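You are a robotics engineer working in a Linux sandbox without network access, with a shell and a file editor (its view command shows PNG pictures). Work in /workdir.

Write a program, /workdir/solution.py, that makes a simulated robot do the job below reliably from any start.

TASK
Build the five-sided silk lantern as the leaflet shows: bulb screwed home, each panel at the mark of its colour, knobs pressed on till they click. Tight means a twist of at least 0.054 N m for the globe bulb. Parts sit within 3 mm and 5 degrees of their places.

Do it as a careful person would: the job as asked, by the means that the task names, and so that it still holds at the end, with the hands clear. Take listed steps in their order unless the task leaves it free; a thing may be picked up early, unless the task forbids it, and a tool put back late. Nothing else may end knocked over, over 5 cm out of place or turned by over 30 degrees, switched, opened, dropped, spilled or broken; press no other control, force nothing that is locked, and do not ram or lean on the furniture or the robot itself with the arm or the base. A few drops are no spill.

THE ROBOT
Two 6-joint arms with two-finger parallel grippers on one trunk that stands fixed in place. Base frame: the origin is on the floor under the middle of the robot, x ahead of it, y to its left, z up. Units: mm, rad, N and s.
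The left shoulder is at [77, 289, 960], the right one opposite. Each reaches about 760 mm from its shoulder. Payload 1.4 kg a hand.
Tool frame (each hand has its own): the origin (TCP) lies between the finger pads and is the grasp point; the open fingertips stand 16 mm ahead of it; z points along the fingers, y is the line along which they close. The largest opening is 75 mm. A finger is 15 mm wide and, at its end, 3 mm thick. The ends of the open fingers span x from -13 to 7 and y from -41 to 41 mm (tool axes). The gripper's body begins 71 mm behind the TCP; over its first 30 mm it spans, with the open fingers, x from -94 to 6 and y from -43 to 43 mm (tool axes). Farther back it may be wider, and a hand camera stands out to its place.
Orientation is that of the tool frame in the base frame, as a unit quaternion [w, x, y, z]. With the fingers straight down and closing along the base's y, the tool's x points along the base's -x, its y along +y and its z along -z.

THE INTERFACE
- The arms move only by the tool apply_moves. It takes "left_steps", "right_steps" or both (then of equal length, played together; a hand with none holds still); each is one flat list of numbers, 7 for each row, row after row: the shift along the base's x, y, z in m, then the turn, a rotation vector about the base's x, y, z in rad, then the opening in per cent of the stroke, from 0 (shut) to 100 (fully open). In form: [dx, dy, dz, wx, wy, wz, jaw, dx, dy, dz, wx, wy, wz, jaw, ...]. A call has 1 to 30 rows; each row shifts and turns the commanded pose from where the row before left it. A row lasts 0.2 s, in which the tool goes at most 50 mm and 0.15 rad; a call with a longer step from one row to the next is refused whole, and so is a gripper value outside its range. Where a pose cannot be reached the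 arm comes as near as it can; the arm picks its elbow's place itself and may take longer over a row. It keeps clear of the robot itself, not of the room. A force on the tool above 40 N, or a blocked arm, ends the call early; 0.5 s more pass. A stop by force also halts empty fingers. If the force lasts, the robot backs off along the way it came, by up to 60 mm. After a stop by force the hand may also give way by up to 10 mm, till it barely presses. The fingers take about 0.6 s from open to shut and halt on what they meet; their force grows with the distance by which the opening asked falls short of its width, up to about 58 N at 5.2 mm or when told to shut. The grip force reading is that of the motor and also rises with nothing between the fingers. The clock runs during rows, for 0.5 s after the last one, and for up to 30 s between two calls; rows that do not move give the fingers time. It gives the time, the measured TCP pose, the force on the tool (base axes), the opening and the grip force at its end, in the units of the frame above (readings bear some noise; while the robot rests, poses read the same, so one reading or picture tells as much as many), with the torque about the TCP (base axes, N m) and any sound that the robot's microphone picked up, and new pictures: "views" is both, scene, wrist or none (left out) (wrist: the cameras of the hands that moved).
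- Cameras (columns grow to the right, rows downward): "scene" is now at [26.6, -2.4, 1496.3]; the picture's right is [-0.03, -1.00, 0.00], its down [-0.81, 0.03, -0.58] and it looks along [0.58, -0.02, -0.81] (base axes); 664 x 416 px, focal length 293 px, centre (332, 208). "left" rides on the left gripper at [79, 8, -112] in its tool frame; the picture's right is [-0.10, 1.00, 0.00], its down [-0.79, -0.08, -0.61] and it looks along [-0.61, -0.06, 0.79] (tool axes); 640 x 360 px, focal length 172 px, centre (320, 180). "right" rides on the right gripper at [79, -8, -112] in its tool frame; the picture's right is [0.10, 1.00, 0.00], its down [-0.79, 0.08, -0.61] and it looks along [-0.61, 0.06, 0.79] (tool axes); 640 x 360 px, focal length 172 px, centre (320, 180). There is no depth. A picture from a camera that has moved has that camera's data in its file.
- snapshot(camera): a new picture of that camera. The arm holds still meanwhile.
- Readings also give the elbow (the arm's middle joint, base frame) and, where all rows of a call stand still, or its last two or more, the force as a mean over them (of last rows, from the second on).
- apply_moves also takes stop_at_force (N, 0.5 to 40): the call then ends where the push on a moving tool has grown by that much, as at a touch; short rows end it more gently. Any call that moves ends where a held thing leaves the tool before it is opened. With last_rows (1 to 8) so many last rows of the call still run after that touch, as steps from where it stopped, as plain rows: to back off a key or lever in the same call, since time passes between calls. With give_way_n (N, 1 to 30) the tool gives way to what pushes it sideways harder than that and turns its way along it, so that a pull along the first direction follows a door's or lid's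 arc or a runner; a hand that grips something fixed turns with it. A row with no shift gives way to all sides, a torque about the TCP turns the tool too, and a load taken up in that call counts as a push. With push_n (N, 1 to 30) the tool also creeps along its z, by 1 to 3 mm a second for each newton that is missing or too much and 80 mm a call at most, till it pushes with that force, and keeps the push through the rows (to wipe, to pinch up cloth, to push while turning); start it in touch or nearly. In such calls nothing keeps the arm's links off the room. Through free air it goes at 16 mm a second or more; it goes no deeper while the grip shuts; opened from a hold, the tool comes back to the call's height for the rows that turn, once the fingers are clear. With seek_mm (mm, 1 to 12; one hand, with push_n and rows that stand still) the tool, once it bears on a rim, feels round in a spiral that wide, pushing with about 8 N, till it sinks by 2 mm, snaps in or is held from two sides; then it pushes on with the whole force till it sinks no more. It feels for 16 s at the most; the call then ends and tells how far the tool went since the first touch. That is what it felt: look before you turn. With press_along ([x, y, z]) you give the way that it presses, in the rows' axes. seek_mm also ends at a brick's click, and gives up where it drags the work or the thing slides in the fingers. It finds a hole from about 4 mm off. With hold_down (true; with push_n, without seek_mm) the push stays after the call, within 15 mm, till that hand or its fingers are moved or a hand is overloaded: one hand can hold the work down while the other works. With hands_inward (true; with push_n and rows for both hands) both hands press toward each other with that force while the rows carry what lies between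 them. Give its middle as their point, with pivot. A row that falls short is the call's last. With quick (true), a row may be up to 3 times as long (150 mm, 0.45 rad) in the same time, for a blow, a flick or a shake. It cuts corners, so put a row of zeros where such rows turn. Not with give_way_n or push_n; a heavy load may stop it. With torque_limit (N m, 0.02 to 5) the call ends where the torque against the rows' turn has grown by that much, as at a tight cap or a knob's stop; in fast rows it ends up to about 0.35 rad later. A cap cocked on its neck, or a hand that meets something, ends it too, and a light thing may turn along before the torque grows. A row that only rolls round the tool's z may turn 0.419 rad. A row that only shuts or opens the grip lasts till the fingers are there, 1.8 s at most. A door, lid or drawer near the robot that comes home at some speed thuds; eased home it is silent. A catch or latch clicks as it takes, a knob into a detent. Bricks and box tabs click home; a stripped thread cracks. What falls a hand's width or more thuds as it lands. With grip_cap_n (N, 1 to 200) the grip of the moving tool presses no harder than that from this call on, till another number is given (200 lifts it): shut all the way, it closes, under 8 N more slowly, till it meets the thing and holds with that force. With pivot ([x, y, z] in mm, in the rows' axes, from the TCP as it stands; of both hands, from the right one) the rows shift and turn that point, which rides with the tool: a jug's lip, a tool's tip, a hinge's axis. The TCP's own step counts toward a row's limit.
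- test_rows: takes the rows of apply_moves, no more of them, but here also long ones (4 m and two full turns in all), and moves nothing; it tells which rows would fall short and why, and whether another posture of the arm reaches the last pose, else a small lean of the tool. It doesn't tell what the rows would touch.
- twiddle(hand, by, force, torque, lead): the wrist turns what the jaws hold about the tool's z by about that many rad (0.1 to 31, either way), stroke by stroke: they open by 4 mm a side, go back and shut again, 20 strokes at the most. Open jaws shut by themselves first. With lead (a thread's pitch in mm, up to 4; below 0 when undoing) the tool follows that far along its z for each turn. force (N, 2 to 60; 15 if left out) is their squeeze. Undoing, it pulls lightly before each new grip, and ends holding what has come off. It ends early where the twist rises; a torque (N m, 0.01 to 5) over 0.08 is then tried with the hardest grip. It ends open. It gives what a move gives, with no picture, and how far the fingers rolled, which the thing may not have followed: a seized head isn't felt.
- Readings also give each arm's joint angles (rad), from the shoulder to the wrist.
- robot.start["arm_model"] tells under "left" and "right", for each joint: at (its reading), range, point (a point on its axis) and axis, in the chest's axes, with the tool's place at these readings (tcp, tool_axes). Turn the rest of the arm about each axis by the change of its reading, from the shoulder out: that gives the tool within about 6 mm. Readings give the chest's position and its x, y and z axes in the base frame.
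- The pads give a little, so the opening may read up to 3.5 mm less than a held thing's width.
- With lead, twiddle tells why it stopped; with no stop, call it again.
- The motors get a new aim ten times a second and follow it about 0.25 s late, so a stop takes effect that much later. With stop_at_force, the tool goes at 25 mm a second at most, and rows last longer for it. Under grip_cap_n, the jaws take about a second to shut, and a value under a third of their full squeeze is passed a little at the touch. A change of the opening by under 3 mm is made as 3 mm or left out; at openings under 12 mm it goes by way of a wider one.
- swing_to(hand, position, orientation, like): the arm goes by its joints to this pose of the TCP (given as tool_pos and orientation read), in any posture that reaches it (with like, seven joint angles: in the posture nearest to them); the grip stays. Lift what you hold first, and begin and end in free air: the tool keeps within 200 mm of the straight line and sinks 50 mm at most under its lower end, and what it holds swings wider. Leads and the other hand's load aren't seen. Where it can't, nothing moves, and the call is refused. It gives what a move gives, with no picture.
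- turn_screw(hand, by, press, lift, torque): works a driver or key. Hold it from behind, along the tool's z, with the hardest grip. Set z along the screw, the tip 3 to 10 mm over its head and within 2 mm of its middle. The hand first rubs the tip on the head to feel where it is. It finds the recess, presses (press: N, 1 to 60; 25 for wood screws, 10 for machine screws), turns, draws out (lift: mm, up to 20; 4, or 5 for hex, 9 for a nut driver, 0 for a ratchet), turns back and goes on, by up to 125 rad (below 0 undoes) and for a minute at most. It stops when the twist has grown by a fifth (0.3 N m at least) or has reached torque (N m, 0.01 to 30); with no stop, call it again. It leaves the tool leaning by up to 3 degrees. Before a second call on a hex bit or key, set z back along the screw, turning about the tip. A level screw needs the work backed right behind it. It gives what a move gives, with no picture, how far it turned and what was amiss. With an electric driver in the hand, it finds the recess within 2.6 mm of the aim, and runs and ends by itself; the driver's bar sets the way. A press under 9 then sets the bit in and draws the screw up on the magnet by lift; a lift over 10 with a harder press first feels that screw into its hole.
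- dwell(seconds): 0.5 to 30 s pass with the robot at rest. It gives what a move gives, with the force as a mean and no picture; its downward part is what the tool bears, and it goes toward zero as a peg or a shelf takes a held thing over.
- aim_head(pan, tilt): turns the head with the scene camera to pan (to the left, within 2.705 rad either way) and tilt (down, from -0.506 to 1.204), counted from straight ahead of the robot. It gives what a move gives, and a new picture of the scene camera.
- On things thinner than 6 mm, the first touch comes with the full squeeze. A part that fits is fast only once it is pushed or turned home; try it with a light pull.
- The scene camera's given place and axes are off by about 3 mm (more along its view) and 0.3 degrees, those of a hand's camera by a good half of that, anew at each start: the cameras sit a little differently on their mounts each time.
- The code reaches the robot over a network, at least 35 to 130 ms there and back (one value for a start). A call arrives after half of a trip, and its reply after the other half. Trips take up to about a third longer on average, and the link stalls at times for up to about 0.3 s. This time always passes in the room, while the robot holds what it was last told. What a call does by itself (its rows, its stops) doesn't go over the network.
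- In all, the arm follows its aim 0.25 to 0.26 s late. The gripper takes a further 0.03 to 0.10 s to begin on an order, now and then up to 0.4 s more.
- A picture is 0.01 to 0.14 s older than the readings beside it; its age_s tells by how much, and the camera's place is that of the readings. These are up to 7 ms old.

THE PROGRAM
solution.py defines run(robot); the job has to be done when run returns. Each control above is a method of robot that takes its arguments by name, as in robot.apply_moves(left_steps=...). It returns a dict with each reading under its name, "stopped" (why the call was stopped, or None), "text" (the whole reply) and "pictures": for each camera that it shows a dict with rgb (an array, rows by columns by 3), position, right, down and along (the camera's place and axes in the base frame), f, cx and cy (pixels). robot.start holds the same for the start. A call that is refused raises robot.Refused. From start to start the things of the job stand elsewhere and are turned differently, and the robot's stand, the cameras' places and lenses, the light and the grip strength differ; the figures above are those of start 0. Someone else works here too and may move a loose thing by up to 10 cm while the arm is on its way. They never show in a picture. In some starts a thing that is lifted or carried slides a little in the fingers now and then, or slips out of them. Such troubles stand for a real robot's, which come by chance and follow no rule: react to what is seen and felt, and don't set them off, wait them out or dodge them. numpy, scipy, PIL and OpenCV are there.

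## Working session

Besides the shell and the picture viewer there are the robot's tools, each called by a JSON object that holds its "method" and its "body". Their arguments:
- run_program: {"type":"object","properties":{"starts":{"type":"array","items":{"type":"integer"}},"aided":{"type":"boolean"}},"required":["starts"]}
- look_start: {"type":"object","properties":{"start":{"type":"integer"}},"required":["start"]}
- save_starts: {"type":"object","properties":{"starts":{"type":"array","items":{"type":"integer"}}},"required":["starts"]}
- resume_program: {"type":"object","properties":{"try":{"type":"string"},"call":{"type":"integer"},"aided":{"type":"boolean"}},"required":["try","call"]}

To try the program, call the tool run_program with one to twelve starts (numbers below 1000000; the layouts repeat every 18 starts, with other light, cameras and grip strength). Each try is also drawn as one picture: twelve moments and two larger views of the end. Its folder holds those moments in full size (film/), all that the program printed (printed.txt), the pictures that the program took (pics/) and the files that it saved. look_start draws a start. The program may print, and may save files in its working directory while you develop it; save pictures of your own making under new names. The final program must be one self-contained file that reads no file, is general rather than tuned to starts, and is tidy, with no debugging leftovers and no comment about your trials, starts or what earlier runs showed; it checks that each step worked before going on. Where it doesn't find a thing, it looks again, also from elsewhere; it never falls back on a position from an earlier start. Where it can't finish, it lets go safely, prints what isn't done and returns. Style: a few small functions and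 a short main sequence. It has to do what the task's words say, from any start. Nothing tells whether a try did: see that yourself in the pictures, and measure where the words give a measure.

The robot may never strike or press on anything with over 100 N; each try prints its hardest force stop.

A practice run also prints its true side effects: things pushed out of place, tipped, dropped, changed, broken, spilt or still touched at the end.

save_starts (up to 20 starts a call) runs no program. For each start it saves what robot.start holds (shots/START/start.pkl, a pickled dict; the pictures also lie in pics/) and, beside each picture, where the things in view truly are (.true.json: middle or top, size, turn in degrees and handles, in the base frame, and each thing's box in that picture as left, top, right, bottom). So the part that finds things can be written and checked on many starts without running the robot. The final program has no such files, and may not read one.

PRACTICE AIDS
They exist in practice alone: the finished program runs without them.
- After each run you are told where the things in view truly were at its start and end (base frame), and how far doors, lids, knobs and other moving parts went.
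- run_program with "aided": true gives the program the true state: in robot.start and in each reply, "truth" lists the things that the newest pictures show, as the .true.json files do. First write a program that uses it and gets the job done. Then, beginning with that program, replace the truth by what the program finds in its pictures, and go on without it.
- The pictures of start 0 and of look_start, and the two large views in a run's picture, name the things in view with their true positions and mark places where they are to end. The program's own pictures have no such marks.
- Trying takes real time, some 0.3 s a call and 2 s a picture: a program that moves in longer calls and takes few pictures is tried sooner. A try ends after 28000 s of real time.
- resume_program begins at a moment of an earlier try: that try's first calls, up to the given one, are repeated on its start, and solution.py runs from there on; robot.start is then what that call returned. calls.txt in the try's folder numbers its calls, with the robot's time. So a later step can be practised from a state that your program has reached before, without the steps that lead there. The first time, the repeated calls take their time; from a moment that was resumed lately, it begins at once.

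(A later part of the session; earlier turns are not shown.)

```bash
cd /workdir && cat src/p1_geom.py src/p2_vision.py src/p3_parts.py
```

```text
import itertools
import math
from collections import namedtuple

import cv2
import numpy as np
from scipy.linalg import block_diag
from scipy.optimize import linear_sum_assignment
from scipy.sparse.csgraph import dijkstra
from scipy.spatial import ConvexHull
from scipy.spatial.transform import Rotation

# ---------------------------------------------------------------- geometry (mm, rad, 4x4 poses)

rad = math.radians
FIFTH = 2 * math.pi / 5
UP = np.array([0.0, 0.0, 1.0])


def shift(x=0.0, y=0.0, z=0.0):
    pose = np.eye(4)
    pose[:3, 3] = x, y, z
    return pose


def turn(axis, angle):
    """Turn about x, y or z (0, 1, 2); an array of angles gives an array of poses."""
    i, j = (axis + 1) % 3, (axis + 2) % 3
    pose = np.tile(np.eye(4), np.shape(angle) + (1, 1))
    pose[..., i, i] = pose[..., j, j] = np.cos(angle)
    pose[..., j, i] = np.sin(angle)
    pose[..., i, j] = -np.sin(angle)
    return pose


def inv(pose):
    return np.linalg.inv(pose)


def place(pose, points):
    return np.asarray(points) @ np.swapaxes(pose[..., :3, :3], -1, -2) + (
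        pose[..., None, :3, 3] if np.ndim(points) > 1 else pose[..., :3, 3])


def nudged(pose, twist):
    """The pose shifted by twist[:3] and turned about its own origin by twist[3:], in outer axes."""
    out = pose.copy()
    out[:3, :3] = Rotation.from_rotvec(twist[3:]).as_matrix() @ pose[:3, :3]
    out[:3, 3] += twist[:3]
    return out


def twist_to(a, b):
    return np.r_[b[:3, 3] - a[:3, 3], Rotation.from_matrix(b[:3, :3] @ a[:3, :3].T).as_rotvec()]


def raised(pose, height):
    return shift(z=height) @ pose


def unit(v):
    return v / np.maximum(np.linalg.norm(v, axis=-1, keepdims=True), 1e-9)


def heading(v):
    return math.atan2(v[1], v[0])


def wrapped(angle, period=2 * math.pi):
    return (angle + period / 2) % period - period / 2


def upright(point, yaw=0.0):
    return shift(*point) @ turn(2, yaw)


def spins(count):
    return turn(2, 2 * math.pi * np.arange(count) / count)


def along(direction):
    """A turn that takes z to the direction by the shortest way."""
    azimuth = heading(direction)
    return turn(2, azimuth) @ turn(1, math.atan2(math.hypot(*direction[:2]), direction[2])) @ turn(2, -azimuth)


def polygon(count, radius, z=0.0):
    angles = 2 * math.pi * np.arange(count) / count
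    return np.c_[radius * np.cos(angles), radius * np.sin(angles), np.full(count, z)]


def rectangle(xs, ys, z=0.0):
    return np.array([[xs[0], ys[0], z], [xs[1], ys[0], z], [xs[1], ys[1], z], [xs[0], ys[1], z]], float)


def box_corners(xs, ys, zs):
    return np.array(list(itertools.product(xs, ys, zs)), float)


# ---------------------------------------------------------------- arm kinematics

JOINTS = [0, 1, 3, 4, 5, 6]
LIMITS = np.array([[-2.58, -1.53, 0.45, -1.535, 0.04, -2.059], [3.01, 2.05, 3.05, 1.535, 3.1, 2.059]])
UPPER_ARM, FOREARM, WRIST_DROP = 264.0, (245.0, 60.0), 74.0
TOOL = turn(1, math.pi) @ shift(44.0, 0.0, 166.3)


def hand_pose(point, yaw, lean=0.0):
    """Tool pose with the fingers down and the camera behind; lean tips the fingers towards yaw."""
    return upright(point, yaw) @ turn(1, math.pi - lean)


def hand_poses(point, yaws, leans):
    """The tool poses for all pairs of these yaws and leans, in degrees."""
    return hand_pose(point, *np.radians(list(itertools.product(yaws, leans))).T)


def shoulder(side):
    return np.array([60.0, 300.0 * side, 960.0])


def links(side, q):
    """Frames of the six joints and of the tool; side is +1 for left, and q may be an array of postures."""
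    q = np.moveaxis(np.asarray(q), -1, 0)
    steps = [shift(*shoulder(side)) @ turn(2, -side * q[0]),
             shift(x=20) @ turn(1, q[1]),
             shift(z=UPPER_ARM) @ turn(1, q[2] - math.pi / 2),
             shift(FOREARM[0], 0, FOREARM[1]) @ turn(1, q[3] - math.pi / 2),
             shift(z=-WRIST_DROP) @ turn(0, side * (q[4] - math.pi / 2)),
             turn(2, side * q[5]), TOOL]
    return list(itertools.accumulate(steps, np.matmul))


def forward(side, q):
    return links(side, q)[-1]


def jacobian(side, q):
    *frames, tool = links(side, q)
    axes = [f[:3, k] * s for f, k, s in zip(frames, (2, 1, 1, 1, 0, 2), (-side, 1, 1, 1, side, side))]
    return np.array([np.r_[np.cross(a, tool[:3, 3] - f[:3, 3]), a] for a, f in zip(axes, frames)]).T


def inverse(side, pose):
    """Joint angles for a tool pose (or an array of them); the arm is stretched where it is too far."""
    wrist = pose @ inv(TOOL)
    x, y, z = np.moveaxis(wrist[..., :3, 3] - shoulder(side), -1, 0)
    azimuth = np.arctan2(y, x)
    m = turn(2, -azimuth) @ wrist
    pitch = np.arctan2(m[..., 0, 2], m[..., 2, 2])
    out, up = np.hypot(x, y) - 20 + WRIST_DROP * np.sin(pitch), z + WRIST_DROP * np.cos(pitch)
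    fore = math.hypot(*FOREARM)
    bend = np.arccos(np.clip((out ** 2 + up ** 2 - UPPER_ARM ** 2 - fore ** 2) / (2 * UPPER_ARM * fore), -1, 1))
    q2 = np.arctan2(out, up) - np.arctan2(fore * np.sin(bend), UPPER_ARM + fore * np.cos(bend))
    q3 = bend + heading(FOREARM)
    return np.stack([-side * azimuth, q2, q3, pitch + math.pi - q2 - q3,
                     math.pi / 2 - side * np.arcsin(np.clip(m[..., 1, 2], -1, 1)),
                     side * np.arctan2(m[..., 1, 0], m[..., 1, 1])], -1)


def leeway(q):
    """How far the posture is from the nearest joint limit."""
    return np.minimum(q - LIMITS[0], LIMITS[1] - q).min(-1)


# ---------------------------------------------------------------- pictures

# Hue and its spread (degrees), then the ranges of saturation and brightness, all from log(RGB).
MATERIALS = {
    "wood": (61, 11, 0.27, 1.1, 3.7, 9.0),
    "walnut": (50, 13, 0.3, 1.4, 2.4, 4.3),
    "brass": (74, 10, 0.75, 9.0, 2.8, 9.0),
    "gold": (71, 12, 0.23, 9.0, 2.6, 9.0),
    "white": (0, 999, -1.0, 0.26, 4.85, 9.0),
    "red": (30, 11, 0.6, 9.0, 2.6, 9.0),
    "yellow": (82, 8, 0.6, 9.0, 3.3, 9.0),
    "green": (135, 22, 0.3, 9.0, 2.6, 9.0),
    "blue": (255, 18, 0.35, 9.0, 2.4, 9.0),
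    "purple": (303, 18, 0.35, 9.0, 2.4, 9.0),
}
COLOURS = ("red", "yellow", "green", "blue", "purple")
LAYER = {name: k for k, name in enumerate([*MATERIALS, "silk"])}


def within(value, low, high, soft):
    return np.clip(np.minimum(value - low, high - value) / soft + 0.5, 0, 1)


def tones(rgb):
    r, g, b = np.moveaxis(np.log(rgb + 8), -1, 0)
    warm, sunny = r - g, (r + g - 2 * b) / math.sqrt(3)
    return np.degrees(np.arctan2(sunny, warm)), np.hypot(warm, sunny), (r + g + b) / 3


class Picture:
    """A camera picture with its pose and, for each material, a map of how much a pixel looks like it."""

    def __init__(self, data):
        self.rgb = np.asarray(data["rgb"], np.float32)
        self.focal, self.centre = data["f"], np.array([data["cx"], data["cy"]]) - 0.5
        self.pose = shift(*data["position"])
        self.pose[:3, :3] = Rotation.from_matrix(np.c_[data["right"], data["down"], data["along"]]).as_matrix()
        hue, saturation, brightness = tones(cv2.GaussianBlur(self.rgb, (0, 0), 0.5))
        maps = [np.exp(-0.5 * (wrapped(hue - h, 360) / spread) ** 2) * within(saturation, s0, s1, 0.16)
                * within(brightness, b0, b1, 0.8) for h, spread, s0, s1, b0, b1 in MATERIALS.values()]
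        self.maps = np.array([*maps, np.max([maps[LAYER[colour]] for colour in COLOURS], 0)], np.float32)
        self.maps[:, [0, -1]] = self.maps[:, :, [0, -1]] = 0

    @property
    def eye(self):
        return self.pose[:3, 3]

    def pixels(self, points):
        local = (points - self.eye) @ self.pose[:3, :3]
        return local[..., :2] / np.maximum(local[..., 2:], 1.0) * self.focal + self.centre

    def on_level(self, pixel, z):
        ray = self.pose[:3, :3] @ np.r_[(pixel - self.centre) / self.focal, 1.0]
        return self.eye + ray * (z - self.eye[2]) / ray[2]

    def contains(self, pixels):
        return np.all((pixels > 3) & (pixels < np.array(self.rgb.shape[1::-1]) - 4), -1)

    def likeness(self, layer, pixels):
        height, width = self.maps.shape[1:]
        u, v = np.moveaxis(pixels + 0.5, -1, 0)
        return self.maps[layer, v.clip(0, height - 1).astype(int), u.clip(0, width - 1).astype(int)]

    def outward(self, points, tangents):
        """Pixels of edge points, and the edges' normals there, pointing away from the material."""
        pixels = self.pixels(points)
        along = unit(self.pixels(points + 0.1 * tangents) - pixels)
        return pixels, np.stack([-along[..., 1], along[..., 0]], -1)

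    def find_edges(self, pixels, normals, layers, reach):
        """Offsets along the normals to the nearest steps out of each material, and their quality."""
        steps = np.arange(-reach - 2, reach + 2.01, 0.5)
        line = pixels[:, None] + steps[:, None] * normals[:, None]
        beside = (normals[:, ::-1] * [0.7, -0.7])[:, None]
        profile = sum(cv2.remap(self.rgb, (line + k * beside).astype(np.float32), None, cv2.INTER_CUBIC,
                                borderMode=cv2.BORDER_REPLICATE) for k in (-1, 0, 1)) / 3
        like = self.likeness(layers[:, None], line)
        slope = np.linalg.norm(profile[:, 2:] - profile[:, :-2], axis=2)
        before, peak, after = slope[:, 1:-3], slope[:, 2:-2], slope[:, 3:-1]
        quality = ((peak >= before) & (peak >= after) & (peak > 5)) * peak / (peak + 15) \
            * like[:, :-6] * (1.25 - like[:, 6:]) * np.exp(-0.5 * (steps[3:-3] / reach) ** 2)
        rows, best = np.arange(len(pixels)), quality.argmax(1)
        a, b, c = before[rows, best], peak[rows, best], after[rows, best]
        return steps[3:-3][best] + 0.25 * (a - c) / np.minimum(a - 2 * b + c, -1e-6), quality[rows, best]


# ---------------------------------------------------------------- shapes, and fitting them to pictures

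def hidden(points, eye, solids):
    """Which points have a convex solid between them and the eye."""
    mask = np.zeros(len(points), bool)
    for planes in solids:
        start = points @ planes[:, :3].T + planes[:, 3]
        rate = (eye - points) @ planes[:, :3].T
        cross = -start / np.where(np.abs(rate) < 1e-9, 1e-9, rate)
        enter = np.where(rate <= -1e-9, cross, 0).max(1)
        mask |= np.maximum(enter, 0) < np.where(rate > -1e-9, cross, 1).min(1)
    return mask


class Shape:
    """The edges that a thing shows, each with its material on the left, and the convex bodies that it is made of.

    A plain thing is of one material throughout, so that only its silhouette shows."""

    def __init__(self, plain=False):
        self.plain, self.edges, self.cones, self.balls, self.bodies, self.corners = plain, [], [], [], [], []

    def face(self, corners, material, step=3.0, cut_out=False, sides=None):
        """A flat face, counter-clockwise from outside; cut_out makes it a patch within that material."""
        corners = np.asarray(corners, float)
        normal = unit(np.cross(corners - corners.mean(0), np.roll(corners, -1, 0) - corners.mean(0)).sum(0))
        for k in range(len(corners)) if sides is None else sides:
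            a, b = corners[k], corners[(k + 1) % len(corners)]
            for part in np.linspace(0, 1, max(1, round(np.linalg.norm(b - a) / step)) + 2)[1:-1]:
                self.edges.append([*(a + part * (b - a)), *unit(a - b if cut_out else b - a), *normal, LAYER[material]])
        return self

    def prism(self, outline, height, material, step=3.0):
        low, high = np.asarray(outline, float), np.asarray(outline) + height * UP
        for k in range(len(low)):
            self.face([low[k - 1], low[k], high[k], high[k - 1]], material, step)
        return self.face(high, material, step).face(low[::-1], material, step).body(np.r_[low, high])

    def rim(self, z, radius, material, count=24):
        """The lower end of a cylinder's wall."""
        for x, y, _ in polygon(count, 1.0):
            self.edges.append([radius * x, radius * y, z, -y, x, 0, x, y, 0, LAYER[material]])
        return self

    def cone(self, low, high, material, step=3.0):
        """A wall turned about z, between two (height, radius) pairs."""
        slope = (high[1] - low[1]) / (high[0] - low[0])
        for z, r in np.linspace(low, high, round((high[0] - low[0]) / step) + 3)[1:-1]:
            self.cones.append([z, r, slope, LAYER[material]])
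        return self.turned(low, high)

    def ball(self, z, radius, material):
        self.balls.append((z * UP, radius, LAYER[material]))
        return self.turned(*[(z + radius * math.sin(a), radius * math.cos(a)) for a in np.linspace(-1.3, 1.3, 5)])

    def turned(self, *profile):
        return self.body(np.vstack([polygon(10, r, z) for z, r in profile]))

    def body(self, corners):
        self.bodies.append(np.unique(ConvexHull(corners).equations.round(5), axis=0))
        self.corners.extend(corners)
        return self

    def solids(self, pose, grow=0.0):
        """The bodies, each as its bounding planes."""
        back = inv(pose)
        return [planes @ back - [0, 0, 0, grow] for planes in self.bodies]

    def distance(self, pose, points):
        """How far the points are from the bodies at the least."""
        local = place(inv(pose), points)
        found = np.maximum(local - np.max(self.corners, 0), np.min(self.corners, 0) - local).max(-1)
        near = found < 70
        found[near] = np.maximum(found[near], np.min(
            [(local[near] @ planes[:, :3].T + planes[:, 3]).max(-1) for planes in self.bodies], 0))
        return found

    def filling(self):
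        """Points about a finger's width apart that fill the bodies."""
        ticks = [np.linspace(a, b, int((b - a) / 14) + 2) for a, b in zip(np.min(self.corners, 0), np.max(self.corners, 0))]
        points = box_corners(*ticks)
        return np.r_[points[self.distance(np.eye(4), points) < 4], self.corners[::3]]

    def outline(self, pose, eye, others=()):
        """Points, tangents and materials of the edges that can be seen from the eye."""
        local = place(inv(pose), eye)
        edges = np.reshape(self.edges, (-1, 10))
        facing = (unit(local - edges[:, :3]) * edges[:, 6:9]).sum(1) > (0.0 if self.plain else 0.1)
        parts = [edges[facing][:, [0, 1, 2, 3, 4, 5, 9]]]
        z, r, slope, layer = np.reshape(self.cones, (-1, 4)).T
        cosine = (r + slope * (local[2] - z)) / math.hypot(*local[:2])
        for angle in heading(local) + np.arccos(cosine.clip(-1, 1)) * [[-1], [1]]:
            normals = np.c_[np.cos(angle), np.sin(angle), -slope]
            points = np.c_[r[:, None] * normals[:, :2], z]
            parts.append(np.c_[points, unit(np.cross(local - points, normals)), layer][np.abs(cosine) < 1])
        for centre, radius, layer in self.balls:
            sine = min(radius / np.linalg.norm(local - centre), 1.0)
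            normals = polygon(40, math.sqrt(1 - sine ** 2), sine) @ along(local - centre)[:3, :3].T
            points = centre + radius * normals
            parts.append(np.c_[points, unit(np.cross(local - points, normals)), np.full(40, layer)])
        found = np.vstack(parts)
        points, tangents = place(pose, found[:, :3]), found[:, 3:6] @ pose[:3, :3].T
        behind = points + 200 * self.plain * unit(points - eye)
        seen = ~hidden(behind, eye, self.solids(pose, -0.2)) & ~hidden(points, eye, others)
        return points[seen], tangents[seen], found[seen, 6].astype(int)


class Group:
    """Shapes that are fast to each other, each given with its pose in the group's frame."""

    def __init__(self, *members):
        self.members = list(members)

    def solids(self, pose, grow=0.0):
        return [solid for shape, at in self.members for solid in shape.solids(pose @ at, grow)]

    def distance(self, pose, points):
        return np.min([shape.distance(pose @ at, points) for shape, at in self.members], 0)

    def outline(self, pose, eye, others=()):
        solids = [shape.solids(pose @ at, -0.3) for shape, at in self.members]
        parts = [shape.outline(pose @ at, eye, sum(solids[:k] + solids[k + 1:], list(others)))
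                 for k, (shape, at) in enumerate(self.members)]
        return tuple(map(np.concatenate, zip(*parts)))


def scores(picture, outline, origin, twists, gaps):
    """How well an outline parts its materials from the rest, when nudged by each twist; gaps are in pixels."""
    points, tangents, layers = (values[::len(outline[0]) // 100 + 1] for values in outline)
    points = points + twists[:, None, :3] + np.cross(twists[:, None, 3:], points - origin)
    pixels, normals = picture.outward(points, tangents)
    normals *= np.resize(gaps, len(layers))[:, None]
    parted = picture.likeness(layers, pixels - normals) - picture.likeness(layers, pixels + normals)
    return parted.sum(1) / max(len(layers), 8)


def narrow(picture, shape, expected, covariance, others, random):
    """Draw poses from the covariance, and then ever closer round those that suit the picture best."""
    root, mean, scatter = np.linalg.cholesky(covariance), np.zeros(6), 1.3 * np.eye(6)
    outline = shape.outline(expected, picture.eye, others)
    size = picture.focal / np.linalg.norm(picture.eye - expected[:3, 3])
    for widest in np.clip(size * np.array([9, 7, 5, 3, 2]), 2.5, 16):
        draws = mean + random.normal(size=(800, 6)) @ scatter.T
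        merit = scores(picture, outline, expected[:3, 3], draws @ root.T, np.geomspace(2, widest, 3))
        best = draws[np.argsort(0.003 * (draws ** 2).sum(1) - merit)[:20]]
        mean, scatter = best[:8].mean(0), np.linalg.cholesky(np.cov(best.T) + 0.1 * scatter @ scatter.T)
    return nudged(expected, root @ best[0])


def locate(picture, shape, expected, covariance, others=(), enough=0.85, tries=6):
    """The best of some fits that start from different searches."""
    random, fits = np.random.default_rng(0), []
    while len(fits) < tries and not any(fit.share > enough for fit in fits):
        fits.append(Fit([(picture, others)], shape, expected, covariance,
                        narrow(picture, shape, expected, covariance, others, random)))
    return max(fits, key=lambda fit: fit.count * fit.share)


def scan(picture, shape, cells, step, others=(), allowed=None):
    """The poses that suit the picture best, one for each cell: a pose that is shifted over a square of 100 mm."""
    ticks = np.arange(-50, 50, step)
    twists = np.c_[box_corners(ticks, ticks, [0]), np.zeros((len(ticks) ** 2, 3))]
    found = []
    for cell in cells:
        free = twists[allowed(cell, twists[:, :3])] if allowed else twists
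        if len(free):
            merit = scores(picture, shape.outline(cell, picture.eye, others), cell[:3, 3], free, (1.5, 0.4 * step))
            found.append((merit.max(), nudged(cell, free[merit.argmax()])))
    return [pose for _, pose in sorted(found, key=lambda pair: -pair[0])]


def spread(sigmas, about=np.eye(4), thing=None):
    """Covariance of a thing's twist from standard deviations (mm and degrees) along and about a frame's axes."""
    root = np.kron(np.eye(2), about[:3, :3]) * np.r_[sigmas[:3], np.radians(sigmas[3:])]
    if thing is not None:
        root[:3] += np.cross(root[3:].T, thing[:3, 3] - about[:3, 3]).T
    return root @ root.T


class Fit:
    """A shape's pose fitted to the edges in some (picture, hiding solids) views, held near an expected pose."""
    EDGE_NOISE = 0.5

    def __init__(self, views, shape, expected, covariance, start=None, reaches=(5, 4, 3, 2, 1.5)):
        self.pose = expected if start is None else start
        prior = np.linalg.inv(covariance)
        for reach in reaches:
            rows, gaps, quality = map(np.concatenate, zip(*(self.measure(*view, shape, reach) for view in views)))
            step, off = np.zeros(6), twist_to(self.pose, expected)
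            for _ in range(5):
                misfit = gaps - rows @ step
                weights = (quality > 0.08) / (1 + (misfit / (0.3 * reach)) ** 2) ** 2 / self.EDGE_NOISE ** 2
                self.information = rows.T * weights @ rows
                step = np.linalg.solve(self.information + prior, rows.T @ (weights * gaps) + prior @ off)
            self.pose = nudged(self.pose, step)
        self.covariance = np.linalg.inv(self.information + prior)
        self.count = int(((quality > 0.08) & (np.abs(misfit) < 0.6)).sum())
        self.share = self.count / max(len(gaps), 20)
        self.good = self.share > 0.5

    def measure(self, picture, others, shape, reach):
        points, tangents, layers = shape.outline(self.pose, picture.eye, others)
        pixels, normals = picture.outward(points, tangents)
        keep = picture.contains(pixels)
        if not keep.any():
            return np.zeros((0, 6)), np.zeros(0), np.zeros(0)
        points, pixels, normals = points[keep], pixels[keep], normals[keep]
        depth = (points - picture.eye) @ picture.pose[:3, 2]
        pull = np.c_[normals * picture.focal, -((pixels - picture.centre) * normals).sum(1)] / depth[:, None]
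        pull = pull @ picture.pose[:3, :3].T
        rows = np.c_[pull, np.cross(points - self.pose[:3, 3], pull)]
        return (rows, *picture.find_edges(pixels, normals, layers[keep], reach))


# ---------------------------------------------------------------- the parts (origins on their undersides)

TABLE, DECK, SOCKET_TOP, HOLE_RADIUS = 740.0, 34.2, 60.0, 72.2
POST_HEIGHT, PIN_LENGTH, TENON_LENGTH = 111.7, 18.2, 14.0
PANEL_HEIGHT, RING_HEIGHT, GLOBE_HEIGHT, KNOB_HEIGHT = 110.0, 10.0, 44.5, 10.4
BULB_CAUGHT, BULB_HOME = 51.5, 46.0
KEY = np.array([[-5.4, -6.3, 0], [1.0, -6.3, 0], [8.35, 0, 0], [1.0, 6.3, 0], [-5.4, 6.3, 0]])


def corner(k):
    return turn(2, k * FIFTH) @ shift(HOLE_RADIUS, 0, DECK)


def side(k):
    """Frame in the middle between posts k and k + 1, with x along the side."""
    return turn(2, (k + 0.5) * FIFTH) @ shift(HOLE_RADIUS * math.cos(FIFTH / 2), 0, DECK) @ turn(2, math.pi / 2)


def base_shape():
    shape = Shape().face(polygon(5, 95.06, DECK), "wood")
    for k in range(5):
        shape.face(place(side(k), rectangle((-16, 16), (-16.6, -7.2))), "wood", cut_out=True, sides=(1, 2, 3))
        shape.face(place(corner(k), KEY), "wood", cut_out=True)
    shape.body(np.r_[polygon(5, 95.06), polygon(5, 95.06, DECK)]).body(np.r_[polygon(5, 106), polygon(5, 106, 16)])
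    return shape.turned((DECK, 18.5), (SOCKET_TOP + 1, 16))


def post_shape():
    shape = Shape().cone((0, 11.3), (POST_HEIGHT, 11.3), "walnut").rim(0, 11.3, "walnut")
    shape.cone((POST_HEIGHT, 2.87), (POST_HEIGHT + PIN_LENGTH - 3, 2.87), "brass", 1.5)
    return shape.turned((POST_HEIGHT, 2), (POST_HEIGHT + PIN_LENGTH, 1)).turned((-TENON_LENGTH, 6), (0, 6))


def ring_shape():
    shape = Shape().face(polygon(5, 93.0, RING_HEIGHT), "wood").face(polygon(5, 50.2, RING_HEIGHT), "wood", cut_out=True)
    band = [polygon(5, radius, z)[:2] for radius in (50.2, 93.0) for z in (0, RING_HEIGHT)]
    for k in range(5):
        shape.face(polygon(8, 3.9) + polygon(5, HOLE_RADIUS, RING_HEIGHT)[k], "wood", cut_out=True)
        shape.body(place(turn(2, k * FIFTH), np.vstack(band)))
    return shape


def bulb_shape():
    shape = Shape(plain=True).ball(GLOBE_HEIGHT, 20.5, "white").cone((12.4, 9.9), (35, 18.1), "white")
    return shape.rim(12.4, 9.9, "white").turned((0, 6.2), (12.4, 6.2))


def gripper_shape(opening):
    """The fingers and the body of a hand, in the tool frame."""
    shape = Shape().body(box_corners((-96, 10), (-50, 50), (-200, -68)))
    for sign in (-1, 1):
        sections = [box_corners((back, 7), (sign * opening / 2, sign * (opening / 2 + thick)), [z])
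                    for z, back, thick in ((17, -9, 3), (-10, -26, 9), (-70, -94, 26))]
        shape.body(np.vstack(sections[:2])).body(np.vstack(sections[1:]))
    return shape


def furniture_shape():
    """What stands round the work place, from the front left corner of the table's green top."""
    shape = Shape().body(box_corners((135, 700), (17, 600), (0, 122))).body(box_corners((290, 700), (60, 600), (0, 270)))
    return shape.body(box_corners((355, 700), (-490, -1500), (0, 275))).body(box_corners((0, 355), (-960, -1500), (0, 110)))


BASE, POST, RING, BULB = base_shape(), post_shape(), ring_shape(), bulb_shape()
HOLDER = Shape(plain=True).prism(polygon(20, 25), 15, "gold", 9)
KNOB = Shape(plain=True).ball(KNOB_HEIGHT, 9.75, "gold").cone((0, 6.5), (7, 9.1), "gold", 1.5).rim(0, 6.5, "gold")
PANELS = {colour: Shape(plain=True).prism(rectangle((-37, 37), (-2, 2)), PANEL_HEIGHT, colour)
          for colour in (*COLOURS, "silk")}
LEAFLET = Shape().face([[0, 0, 0], [0, -425, 0], [155, -425, 260], [155, 0, 260]], "white", 6)
LEAFLET_STAND = Shape().body([[x, y, z] for y in (5, -430) for x, z in ((-5, 0), (145, 265), (300, 0), (300, 265))])
TABLE_TOP = Shape().face(rectangle((0, 330), (-700, 0)), "wood", 6, cut_out=True, sides=(2, 3))
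POST_RACK = Shape().prism(rectangle((-27.5, 27.5), (-115, 115)), 30, "wood")
PANEL_RACK = Shape().prism(rectangle((-46, 46), (-95.7, 95.7)), 23, "wood")
POST_BORES = [shift(0, 45 * k, 18) @ turn(2, math.pi) for k in range(2, -3, -1)]
PANEL_SLOTS = [shift(0, 36 * k, 6) for k in range(2, -3, -1)]
LYING_BULB = shift(z=5.5) @ turn(1, rad(70.5))

# How a sort of part is handled: tool poses in its frame; turns that leave it the same; the opening before the grip,
# the width in it and the squeeze; how far it is lifted; the height over its seat at which it starts to go in; the tip
# that goes in first; and how far it may sit off in the fingers (mm and degrees in the tool's axes).
Kind = namedtuple("Kind", "grasps turns opening width squeeze lift entry tip slip")
BASES = Kind(hand_poses((0, 0, 55), range(0, 360, 12), range(0, 31, 10)), spins(1), 56, 31.5, 200, 0, 0, 0, None)
BULBS = Kind(np.array([grasp @ turn(2, rad(roll)) @ shift(z=-6) for roll in (0, -18, 18)
                       for grasp in hand_poses((0, 0, GLOBE_HEIGHT), [0], range(-70, 71, 10))]),
             spins(24), 54, 38.3, 25, 50, 8.5, 0.0, (1.5, 1.5, 1.5, 2, 2, 2))
POSTS = Kind(hand_poses((0, 0, 100), range(0, 360, 6), range(0, 41, 10)),
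             spins(1), 36, 21.6, 200, 50, TENON_LENGTH, -TENON_LENGTH, (1.5, 1.5, 1.5, 0.7, 2, 0.1))
SILKS = Kind(np.concatenate([hand_poses((x, 0, 92), [0], range(-10, 51, 10)) for x in (0, -10, 10)]),
             spins(2), 22, 3.0, 200, 100, POST_HEIGHT, 0.0, (1.0, 1.5, 1.0, 0.7, 0.7, 0.7))
RINGS = Kind(np.array([side(0) @ shift(z=-DECK + 2 + 6 * abs(pose[2, 0])) @ pose @ shift(z=-16)
                       for pose in hand_poses((0, 0, 0), (0, 180), range(-20, 31, 10))]),
             spins(5), 54, 33.6, 200, 40, PIN_LENGTH, 0.0, (1.5, 1.5, 1.5, 1.5, 1.5, 1.0))
KNOBS = Kind(hand_poses((0, 0, KNOB_HEIGHT), [0], range(-10, 41, 10)) @ shift(z=-10.5),
             spins(24), 34, 18.0, 200, 40, PIN_LENGTH - RING_HEIGHT, 0.0, (1.5, 1.5, 1.5, 1, 1, 0.1))
```

```bash
cd /workdir && cat src/p4_arm.py src/p5_room.py src/p6_survey.py
```

```text
# ---------------------------------------------------------------- the arms

STIFFNESS = np.array([80, 80, 70, 12, 12, 10]) * 1e3
SLACK = np.array([[-7, -23, -19, -10, -9, -10], [7, 23, 12, 10, 9, 10]]) * 1e-3
BACKLASH = 2.2e-3
OFFSET_DOUBT = np.r_[np.radians([1.5, 2.0, 2.0, 3.0, 2.5, 2.5]), 5.0, 5.0, 4.0]
STROKE = 75.0


class Setback(Exception):
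    """A step did not work out."""


class Arm:
    """An arm, steered by joint angles; what its camera sees corrects the offsets of its joint readings."""

    def __init__(self, robot, name):
        self.robot, self.name, self.side = robot, name, 1 if name == "left" else -1
        self.offsets, self.doubt = np.zeros(9), np.diag(np.r_[OFFSET_DOUBT, np.zeros(6)] ** 2)
        self.q = self.watched = self.held = self.hold = self.grasp = None
        self.read(robot.start)
        self.aim, self.push, self.jaw, self.adrift = self.q, 0.0, STROKE, True
        self.mount = inv(self.pose) @ Picture(robot.start["pictures"][name]).pose

    def read(self, reply):
        value = {key[len(self.name) + 1:]: v for key, v in reply.items() if key.startswith(self.name)}
        q = np.array(value["joint angles"])[JOINTS]
        q += np.linalg.pinv(jacobian(self.side, q)[:3]) @ (value["tool_pos"] - forward(self.side, q)[:3, 3])
        if self.q is not None:
            q[0] = np.clip(self.q[0], q[0] - BACKLASH, q[0] + BACKLASH)
            moved = np.minimum(np.abs(q - self.q), 0.5)
            self.doubt += np.diag(np.r_[0.01 * moved + 0.0007, np.full(3, 2.0 * moved.max()), np.zeros(6)] ** 2)
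        self.q, self.opening, self.reply, self.picture = q, value["opening"], reply, None
        self.force, self.twist = np.array(value.get("mean force", value["wrist_force"])), value["wrist_torque"][2]

    @property
    def pose(self):
        return shift(*self.offsets[6:]) @ forward(self.side, self.q + self.offsets[:6])

    def posture(self, pose):
        return inverse(self.side, shift(*-self.offsets[6:]) @ pose) - self.offsets[:6]

    def play(self, aims, jaw=None, rest=1, **options):
        """Send postures as rows, split where they are too far apart, and then some rows of rest."""
        self.jaw = self.jaw if jaw is None else jaw
        aims = [self.aim, *np.clip(aims, LIMITS[0], LIMITS[1])]
        aims += aims[-1:] * rest
        rows = [[*twist * [1e-3, 1e-3, 1e-3, 1, 1, 1], self.jaw / STROKE * 100]
                for a, b in zip(aims, aims[1:]) for twist in self.steps(a, b)]
        self.aim = aims[-1]
        for first in range(0, len(rows), 30):
            steps = {self.name + "_steps": np.ravel(rows[first:first + 30]).tolist()}
            self.read(self.robot.apply_moves(**steps, **options))
            if self.reply["stopped"] or "out of reach" in self.reply["text"]:
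                self.aim, self.push, self.adrift = self.q, 0.0, True
                raise Setback("the %s arm was stopped: %s" % (self.name, self.reply["stopped"] or "out of reach"))

    def steps(self, a, b):
        for count in itertools.count(1):
            poses = forward(self.side, np.linspace(a, b, count + 1))
            twists = np.array([twist_to(*pair) for pair in zip(poses, poses[1:])])
            if np.all(np.linalg.norm(twists.reshape(-1, 2, 3), axis=2) < [48, 0.14]):
                return twists

    def swing(self, q):
        """Go to a posture in a way that also tells the robot afresh where it is meant to be."""
        pose = forward(self.side, q)
        x, y, z, w = Rotation.from_matrix(pose[:3, :3]).as_quat()
        self.read(self.robot.swing_to(hand=self.name, position=pose[:3, 3].tolist(), orientation=[w, x, y, z],
                                      like=np.insert(q, 2, 0.0).tolist()))
        self.aim, self.push, self.adrift = q, 0.0, False

    def follow(self, postures, push=0.0, **options):
        """Pass through the postures, leading each joint by its friction, and bearing down with a push (N)."""
        give = -jacobian(self.side, self.q)[2] / STIFFNESS
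        aims, lead, last = [], np.clip(self.aim - self.q - self.push * give, *(1.3 * SLACK)), self.q
        for q, force in zip(postures, np.linspace(self.push, push, 4)[1:].tolist() + [push] * len(postures)):
            step = q - last
            least = SLACK * np.interp(np.abs(step), (0.003, 0.015), (0.55, 0.9))
            lead = np.where(step > 3e-4, np.maximum(lead, least[1]), np.where(step < -3e-4, np.minimum(lead, least[0]), lead))
            aims.append(q + lead + force * give)
            last = q
        aims[-1], self.push = last + lead + push * give, push
        self.play(aims, **options)

    def glide(self, goal, step=15.0, **options):
        """Move the tool along a straight line."""
        start = self.pose
        twist = twist_to(start, goal)
        count = int(max(np.linalg.norm(twist[:3]), 250 * np.linalg.norm(twist[3:])) / step) + 1
        self.follow([self.posture(nudged(start, twist * (k + 1) / count)) for k in range(count)], **options)

    def aside(self, twists, point):
        """Postures that shift a point sideways and turn it about the vertical, with the light joints alone."""
        joints = [0, 3, 4, 5]
        weights = np.array([1, 1, 0.1, 15, 15, 60])
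        postures = np.tile(self.q, (len(twists), 1))
        postures[:, joints] += np.linalg.lstsq((self.sway(point)[:, joints].T * weights).T, (twists * weights).T, None)[0].T
        return postures

    def settle(self, goal, within=0.7, tip=np.zeros(3), tries=4):
        """Repeat small sideways corrections until a point that rides with the tool is over its goal."""
        for _ in range(tries):
            miss = twist_to(self.pose @ shift(*tip), goal @ shift(*tip)) * [1, 1, 0, 1, 1, 1]
            if np.linalg.norm(miss[:2]) < within and abs(miss[5]) < 0.015 * within:
                return
            self.follow(self.aside(miss[None], place(self.pose, tip)))

    def stir(self, goal, tip, radius, yaw, push):
        """Bear down lightly and move the tip round its goal in widening loops, so that it finds its hole."""
        phase = np.linspace(0, 1, 28)
        size = np.abs(np.sin(math.pi * phase ** 1.5)) ** 0.7
        loops = np.c_[radius * np.sin(22 * phase), radius * np.sin(17 * phase + 1), np.zeros((28, 3)), yaw * np.sin(13 * phase)]
        miss = twist_to(self.pose @ shift(*tip), goal @ shift(*tip)) * [1, 1, 0, 0, 0, 1]
        self.follow(self.aside(miss + size[:, None] * loops, place(self.pose, tip)), push)

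    def bear(self, push):
        self.follow([self.q] * 4, push, rest=2)

    def grip(self, opening, **options):
        self.play([self.aim], jaw=opening, rest=4, **options)

    def look(self):
        """The picture of the hand's camera, with the solids of the hand that block its view."""
        self.picture = self.picture or Picture(self.robot.snapshot(camera=self.name)["pictures"][self.name])
        self.picture.pose = self.pose @ self.mount
        if self.held:
            self.held.pose = self.pose @ self.hold
        return self.picture, gripper_shape(self.opening).solids(self.pose, 1.0)

    def sway(self, point):
        """How a change of the offsets moves a frame at this point that rides with the tool."""
        rates = np.c_[jacobian(self.side, self.q + self.offsets[:6]), np.eye(6, 3)]
        return np.r_[rates[:3] + np.cross(rates[3:].T, point - self.pose[:3, 3]).T, rates[3:]]

    def watch(self, thing):
        """Let the Kalman filter follow this thing beside the offsets; gives the doubt of its pose as the hand sees it."""
        if thing is self.watched:
            self.doubt[9:, 9:] += 0.04 * thing.doubt
        else:
            self.watched, self.doubt = thing, block_diag(self.doubt[:9, :9], thing.doubt)
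        self.shows = np.c_[-self.sway(thing.pose[:3, 3]), np.eye(6)]
        return self.shows @ self.doubt @ self.shows.T

    def learn(self, fit):
        """Share a fit's surprise between the offsets and the watched thing's pose, which is returned."""
        total, before = self.shows @ self.doubt @ self.shows.T, self.pose
        gain = self.doubt @ self.shows.T @ np.linalg.inv(total)
        self.offsets = self.offsets + gain[:9] @ twist_to(self.watched.pose, fit.pose)
        self.doubt = self.doubt - gain @ (total - fit.covariance) @ gain.T
        return self.pose @ inv(before) @ fit.pose


# ---------------------------------------------------------------- the room, and ways through it

# Balls that cover an arm: the link that carries each, its centre there and its radius.
ARM_BALLS = np.array([[2, 120, 0, 60, 40], [2, 185, 0, 60, 40], [3, 0, 0, 0, 42], [4, 35, 0, 0, 34], [4, -20, 0, 0, 34],
                      [6, -44, 0, -135, 38], [6, 35, 0, -122, 26], [6, 84, 0, -120, 28],
                      *[[6, x, y, -92, 24] for x in (-74, -44, -14) for y in (-28, 28)]])
# Sections of a finger: height in the tool frame, thickness, and where its back edge is.
FINGER = ((14.5, 3, -6), (8, 4.5, -9), (0, 6, -14), (-10, 8.5, -21), (-20, 12, -32), (-32, 17, -45), (-48, 23, -62))
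TRUNK = Shape().body(box_corners((-300, 138), (-420, 420), (600, 865)))
for y in (-300, 300):
    TRUNK.body(np.r_[polygon(12, 66, 800), polygon(12, 66, 1030)] + [60, y, 0])


# How far a thing may be from where it is thought to be: mm and degrees, along and about its own level axes.
FIRM, LOOSE = (0.7, 0.7, 0.05, 0.02, 0.02, 0.4), (4, 4, 0.1, 0.05, 0.05, 2)


class Thing:
    """Something in the room. It may stand on another thing; a part also has a kind and, later, a seat."""

    def __init__(self, name, shape, pose, play=LOOSE, kind=None, on=None):
        self.name, self.shape, self.pose, self.play, self.kind, self.on = name, shape, pose, play, kind, on

    @property
    def doubt(self):
        return spread(self.play, upright(self.pose[:3, 3], heading(self.pose[:3, 1]) - math.pi / 2))


def arm_balls(arm, postures, opening, load=()):
    """Centres and radii of balls that cover an arm with its fingers, and the points of a load in the tool frame."""
    fingers = [[6, x, sign * (opening + thick) / 2, z, thick / 2]
               for z, thick, back in FINGER for x in np.linspace(back, 6 - thick / 2, 3) for sign in (-1, 1)]
    balls = np.array([*ARM_BALLS, *fingers, *[[6, *point, 2] for point in load]])
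    frames = np.stack(links(arm.side, postures + arm.offsets[:6]), -3)[..., balls[:, 0].astype(int), :3, :]
    return np.einsum("...ij,...j", frames, np.c_[balls[:, 1:4], np.ones(len(balls))]) + arm.offsets[6:], balls[:, 4]


class Room:
    """The two arms, of which one works while the other is parked, the loose things and the furniture."""

    def __init__(self, robot):
        self.robot, self.things, self.furniture = robot, [], [Thing("trunk", TRUNK, np.eye(4))]
        self.left, self.right = self.arms = Arm(robot, "left"), Arm(robot, "right")
        self.parked = set()

    def add(self, *details, **more):
        self.things.append(Thing(*details, **more))
        return self.things[-1]

    def family(self, thing):
        return [thing] + [rider for other in self.things if other.on is thing for rider in self.family(other)]

    def whole(self, thing):
        return Group(*[(member.shape, inv(thing.pose) @ member.pose) for member in self.family(thing)])

    def move(self, thing, pose):
        change = pose @ inv(thing.pose)
        for member in self.family(thing):
            member.pose = change @ member.pose

    def solids(self, *but):
        return [solid for thing in self.things if thing not in but for solid in thing.shape.solids(thing.pose, 0.7)]

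    def see(self, arm, thing):
        """Find a thing near its place in the hand's picture; that corrects both its pose and the arm's."""
        picture, hand = arm.look()
        fit = locate(picture, self.whole(thing), thing.pose, arm.watch(thing), hand + self.solids(*self.family(thing)))
        if fit.good:
            self.move(thing, arm.learn(fit))
        return fit.good

    def see_held(self, arm):
        picture, hand = arm.look()
        expected = arm.pose @ arm.grasp
        fit = locate(picture, arm.held.shape, expected, spread(arm.held.kind.slip, arm.pose, expected),
                     hand + self.solids(arm.held))
        if fit.good:
            arm.hold = inv(arm.pose) @ fit.pose
        return fit.good

    def clearance(self, arm, postures, opening, load=(), but=()):
        """For each posture, the gap between the arm and all else; the fingertips may come down to the table."""
        centres, radii = arm_balls(arm, postures, opening, load)
        gaps = centres[..., 2] - TABLE + np.where(radii < 4, 12, 0)
        for thing in self.things + self.furniture:
            if thing not in but and thing is not arm.held:
                gaps = np.minimum(gaps, thing.shape.distance(thing.pose, centres))
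        return (gaps - radii).min(-1)

    def cost(self, arm, tools, opening, but=(), care=4.0):
        """How awkward tool poses are: leaning, near a joint's limit or near things; infinite where impossible."""
        postures = arm.posture(tools)
        cost = 1 + tools[..., 2, 2] + (0.06 / np.maximum(leeway(postures) - 0.05, 1e-6)) ** 2
        fair = cost < 6
        if fair.any():
            cost[fair] += (care / np.maximum(self.clearance(arm, postures[fair], opening, but=but), 1e-6)) ** 2
        return np.where(cost < 12, cost, np.inf)

    def route(self, arm, goal, margin=16.0):
        """Postures that lead to the goal posture past everything, from a roadmap that is checked as needed."""
        load = place(arm.hold, arm.held.shape.filling()) if arm.held else ()
        opening = max(arm.opening, 0 if arm.held else arm.jaw)
        ends = np.array([arm.q, goal])
        at_ends = self.clearance(arm, ends, opening, load) - 1.5

        def free(postures):
            allowed = (at_ends + 40 * np.abs(postures[:, None] - ends).max(-1)).min(1)
            return self.clearance(arm, postures, opening, load) > np.minimum(allowed, margin)

        random, nodes = np.random.default_rng(0), ends
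        blocked = set()
        for scatter in (0.0, 0.12, 0.25, 0.4, 0.6):
            fresh = ends[0] + random.uniform(-0.1, 1.1, (150, 1)) * (goal - ends[0]) + random.normal(0, scatter, (150, 6))
            fresh = fresh[leeway(fresh) > 0.05][:150 * (scatter > 0)]
            nodes = np.r_[nodes, fresh[free(fresh)]] if len(fresh) else nodes
            lengths = np.linalg.norm((nodes[:, None] - nodes) * [1, 1, 1, 0.5, 0.5, 0.25], axis=2) + 0.15
            for _ in range(80):
                for a, b in blocked:
                    lengths[a, b] = lengths[b, a] = np.inf
                before, path = dijkstra(lengths, indices=1, return_predecessors=True)[1], [0]
                while path[-1] != 1 and before[path[-1]] >= 0:
                    path.append(before[path[-1]])
                if path[-1] != 1:
                    break
                bad = [(a, b) for a, b in zip(path, path[1:])
                       if not free(np.linspace(nodes[a], nodes[b], int(lengths[a, b] / 0.025))).all()]
                if not bad:
                    return nodes[path[1:]]
                blocked.update(bad)
        return None

    def go(self, arm, pose, jaw=None):
        """Take the tool to a pose in free air, with the other arm out of the way."""
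        self.park(self.left if arm is self.right else self.right)
        self.parked.discard(arm.name)
        self.travel(arm, pose, jaw)

    def park(self, arm):
        if arm.name not in self.parked:
            self.travel(arm, hand_pose((225, 470 * arm.side, 990), 0))
            self.parked.add(arm.name)

    def travel(self, arm, pose, jaw=None):
        arm.jaw, goal = arm.jaw if jaw is None else jaw, arm.posture(pose)
        if arm.adrift:
            arm.swing(arm.q)
        path = self.route(arm, goal) if leeway(goal) > 0 else None
        if path is None:
            raise Setback("no way for the %s arm" % arm.name)
        arm.follow([q for q in path for _ in range(2)][:-1])


# ---------------------------------------------------------------- finding the parts

AWAY = upright((5000, 0, TABLE))


def stock(room):
    """Enter all the things of the job, as yet far away."""
    room.base = room.add("base", BASE, AWAY, FIRM, BASES)
    room.ring = room.add("ring", RING, AWAY, kind=RINGS)
    rack = room.add("panel rack", PANEL_RACK, AWAY)
    room.panels = [room.add("panel", PANELS["silk"], AWAY @ slot, (3, 1, 0.3, 3, 0.2, 1), SILKS, rack) for slot in PANEL_SLOTS]
    rack = room.add("post rack", POST_RACK, AWAY)
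    room.posts = [room.add("post", POST, AWAY @ bore, (1, 1, 0.3, 2, 2, 0.1), POSTS, rack) for bore in POST_BORES]
    room.bulb = room.add("bulb", BULB, AWAY @ LYING_BULB, (5, 5, 0.2, 0.1, 0.5, 8), BULBS)
    room.holder = room.add("holder", HOLDER, AWAY)
    room.knobs = [room.add("knob", KNOB, AWAY, kind=KNOBS) for _ in range(5)]


def missing(room):
    return [thing for thing in room.things if thing.on is None and thing.pose[0, 3] > 2000]


def head_picture(room, pan=0.0, tilt=1.0):
    for arm in room.arms:
        room.park(arm)
    return Picture(room.robot.aim_head(pan=pan, tilt=tilt)["pictures"]["scene"])


def best_fit(picture, shape, poses, others=()):
    """The best pose near any of these, and how clearly the shape shows there."""
    found = []
    for pose in poses:
        fit = locate(picture, shape, pose, spread((5, 5, 0.1, 0.05, 0.05, 4)), others, 0.7, 2)
        outline = shape.outline(fit.pose, picture.eye, others)
        found.append((fit.pose, fit.share * scores(picture, outline, fit.pose[:3, 3], np.zeros((1, 6)), (1.5, 2.5))[0]))
    return max(found, key=lambda pair: pair[1])


def find_table(room, picture):
    """Find the leaflet, and from it the table's corner and the furniture."""
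    cells = [upright((x, y, TABLE), rad(yaw)) for x in range(350, 900, 100) for y in range(50, 750, 100)
             for yaw in range(-18, 19, 6)]
    leaflet, _ = best_fit(picture, LEAFLET, scan(picture, LEAFLET, cells, 10)[:4])
    room.table = locate(picture, TABLE_TOP, leaflet @ shift(-342, 25), spread((12, 15, 0.1, 0.05, 0.05, 2))).pose
    room.furniture += [Thing("leaflet", LEAFLET_STAND, leaflet), Thing("furniture", furniture_shape(), room.table)]


def table_gaps(room, points, but=()):
    """How far points on the table are from its edges and from other things."""
    x, y, _ = np.moveaxis(place(inv(room.table), points), -1, 0)
    gaps = [thing.shape.distance(thing.pose, points + 8 * UP) for thing in room.things + room.furniture if thing not in but]
    return np.min([*gaps, x + 22, 18 - y], 0)


def spot(room, picture, thing, hand=()):
    """Search the free part of the work place for a thing."""
    def allowed(cell, shifts):
        return table_gaps(room, place(cell, np.mean(thing.shape.corners, 0)) * [1, 1, 0] + TABLE * UP + shifts) > 12

    rest = shift(*-thing.pose[:2, 3]) @ thing.pose
    yaws = range(0, 360, 12) if rest[2, 2] < 0.9 else [0] if thing.shape in (KNOB, HOLDER) else range(-35, 36, 7)
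    shape, others = room.whole(thing), [*hand, *room.solids(*room.family(thing))]
    cells = [upright(place(room.table, (x, y, -TABLE)), rad(yaw)) @ rest
             for x in range(30, 400, 100) for y in range(-30, -1000, -100) for yaw in yaws]
    step = 4 if np.ptp(thing.shape.corners) < 100 else 8
    pose, clear = best_fit(picture, shape, scan(picture, shape, cells, step, others, allowed)[:5], others)
    if clear > thing.clear:
        room.move(thing, pose)


def match_colours(picture, patches):
    """The colour of each of five patches of points, each colour once."""
    columns, rows = np.moveaxis(picture.pixels(np.array(patches)).round().astype(int), -1, 0)
    hue, saturation, _ = tones(picture.rgb[rows, columns].mean(1))
    votes = saturation[:, None] * np.cos(np.radians(hue[:, None] - [MATERIALS[colour][0] for colour in COLOURS]))
    return [COLOURS[k] for k in linear_sum_assignment(votes, maximize=True)[1]]


def survey(room):
    picture = head_picture(room)
    find_table(room, picture)
    stock(room)
    for thing in missing(room):
        thing.clear = 0.0
        spot(room, picture, thing)
    colours = match_colours(picture, [place(panel.pose, box_corners(range(-30, 31, 6), [0], (96, 100, 104))) for panel in room.panels])
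    for panel, colour in zip(room.panels, colours):
        panel.name, panel.shape = colour + " panel", PANELS[colour]
    room.marks = match_colours(picture, [place(room.base.pose @ side(k), box_corners(range(-12, 13, 4), (-14, -12, -10), [0])) for k in range(5)])
```

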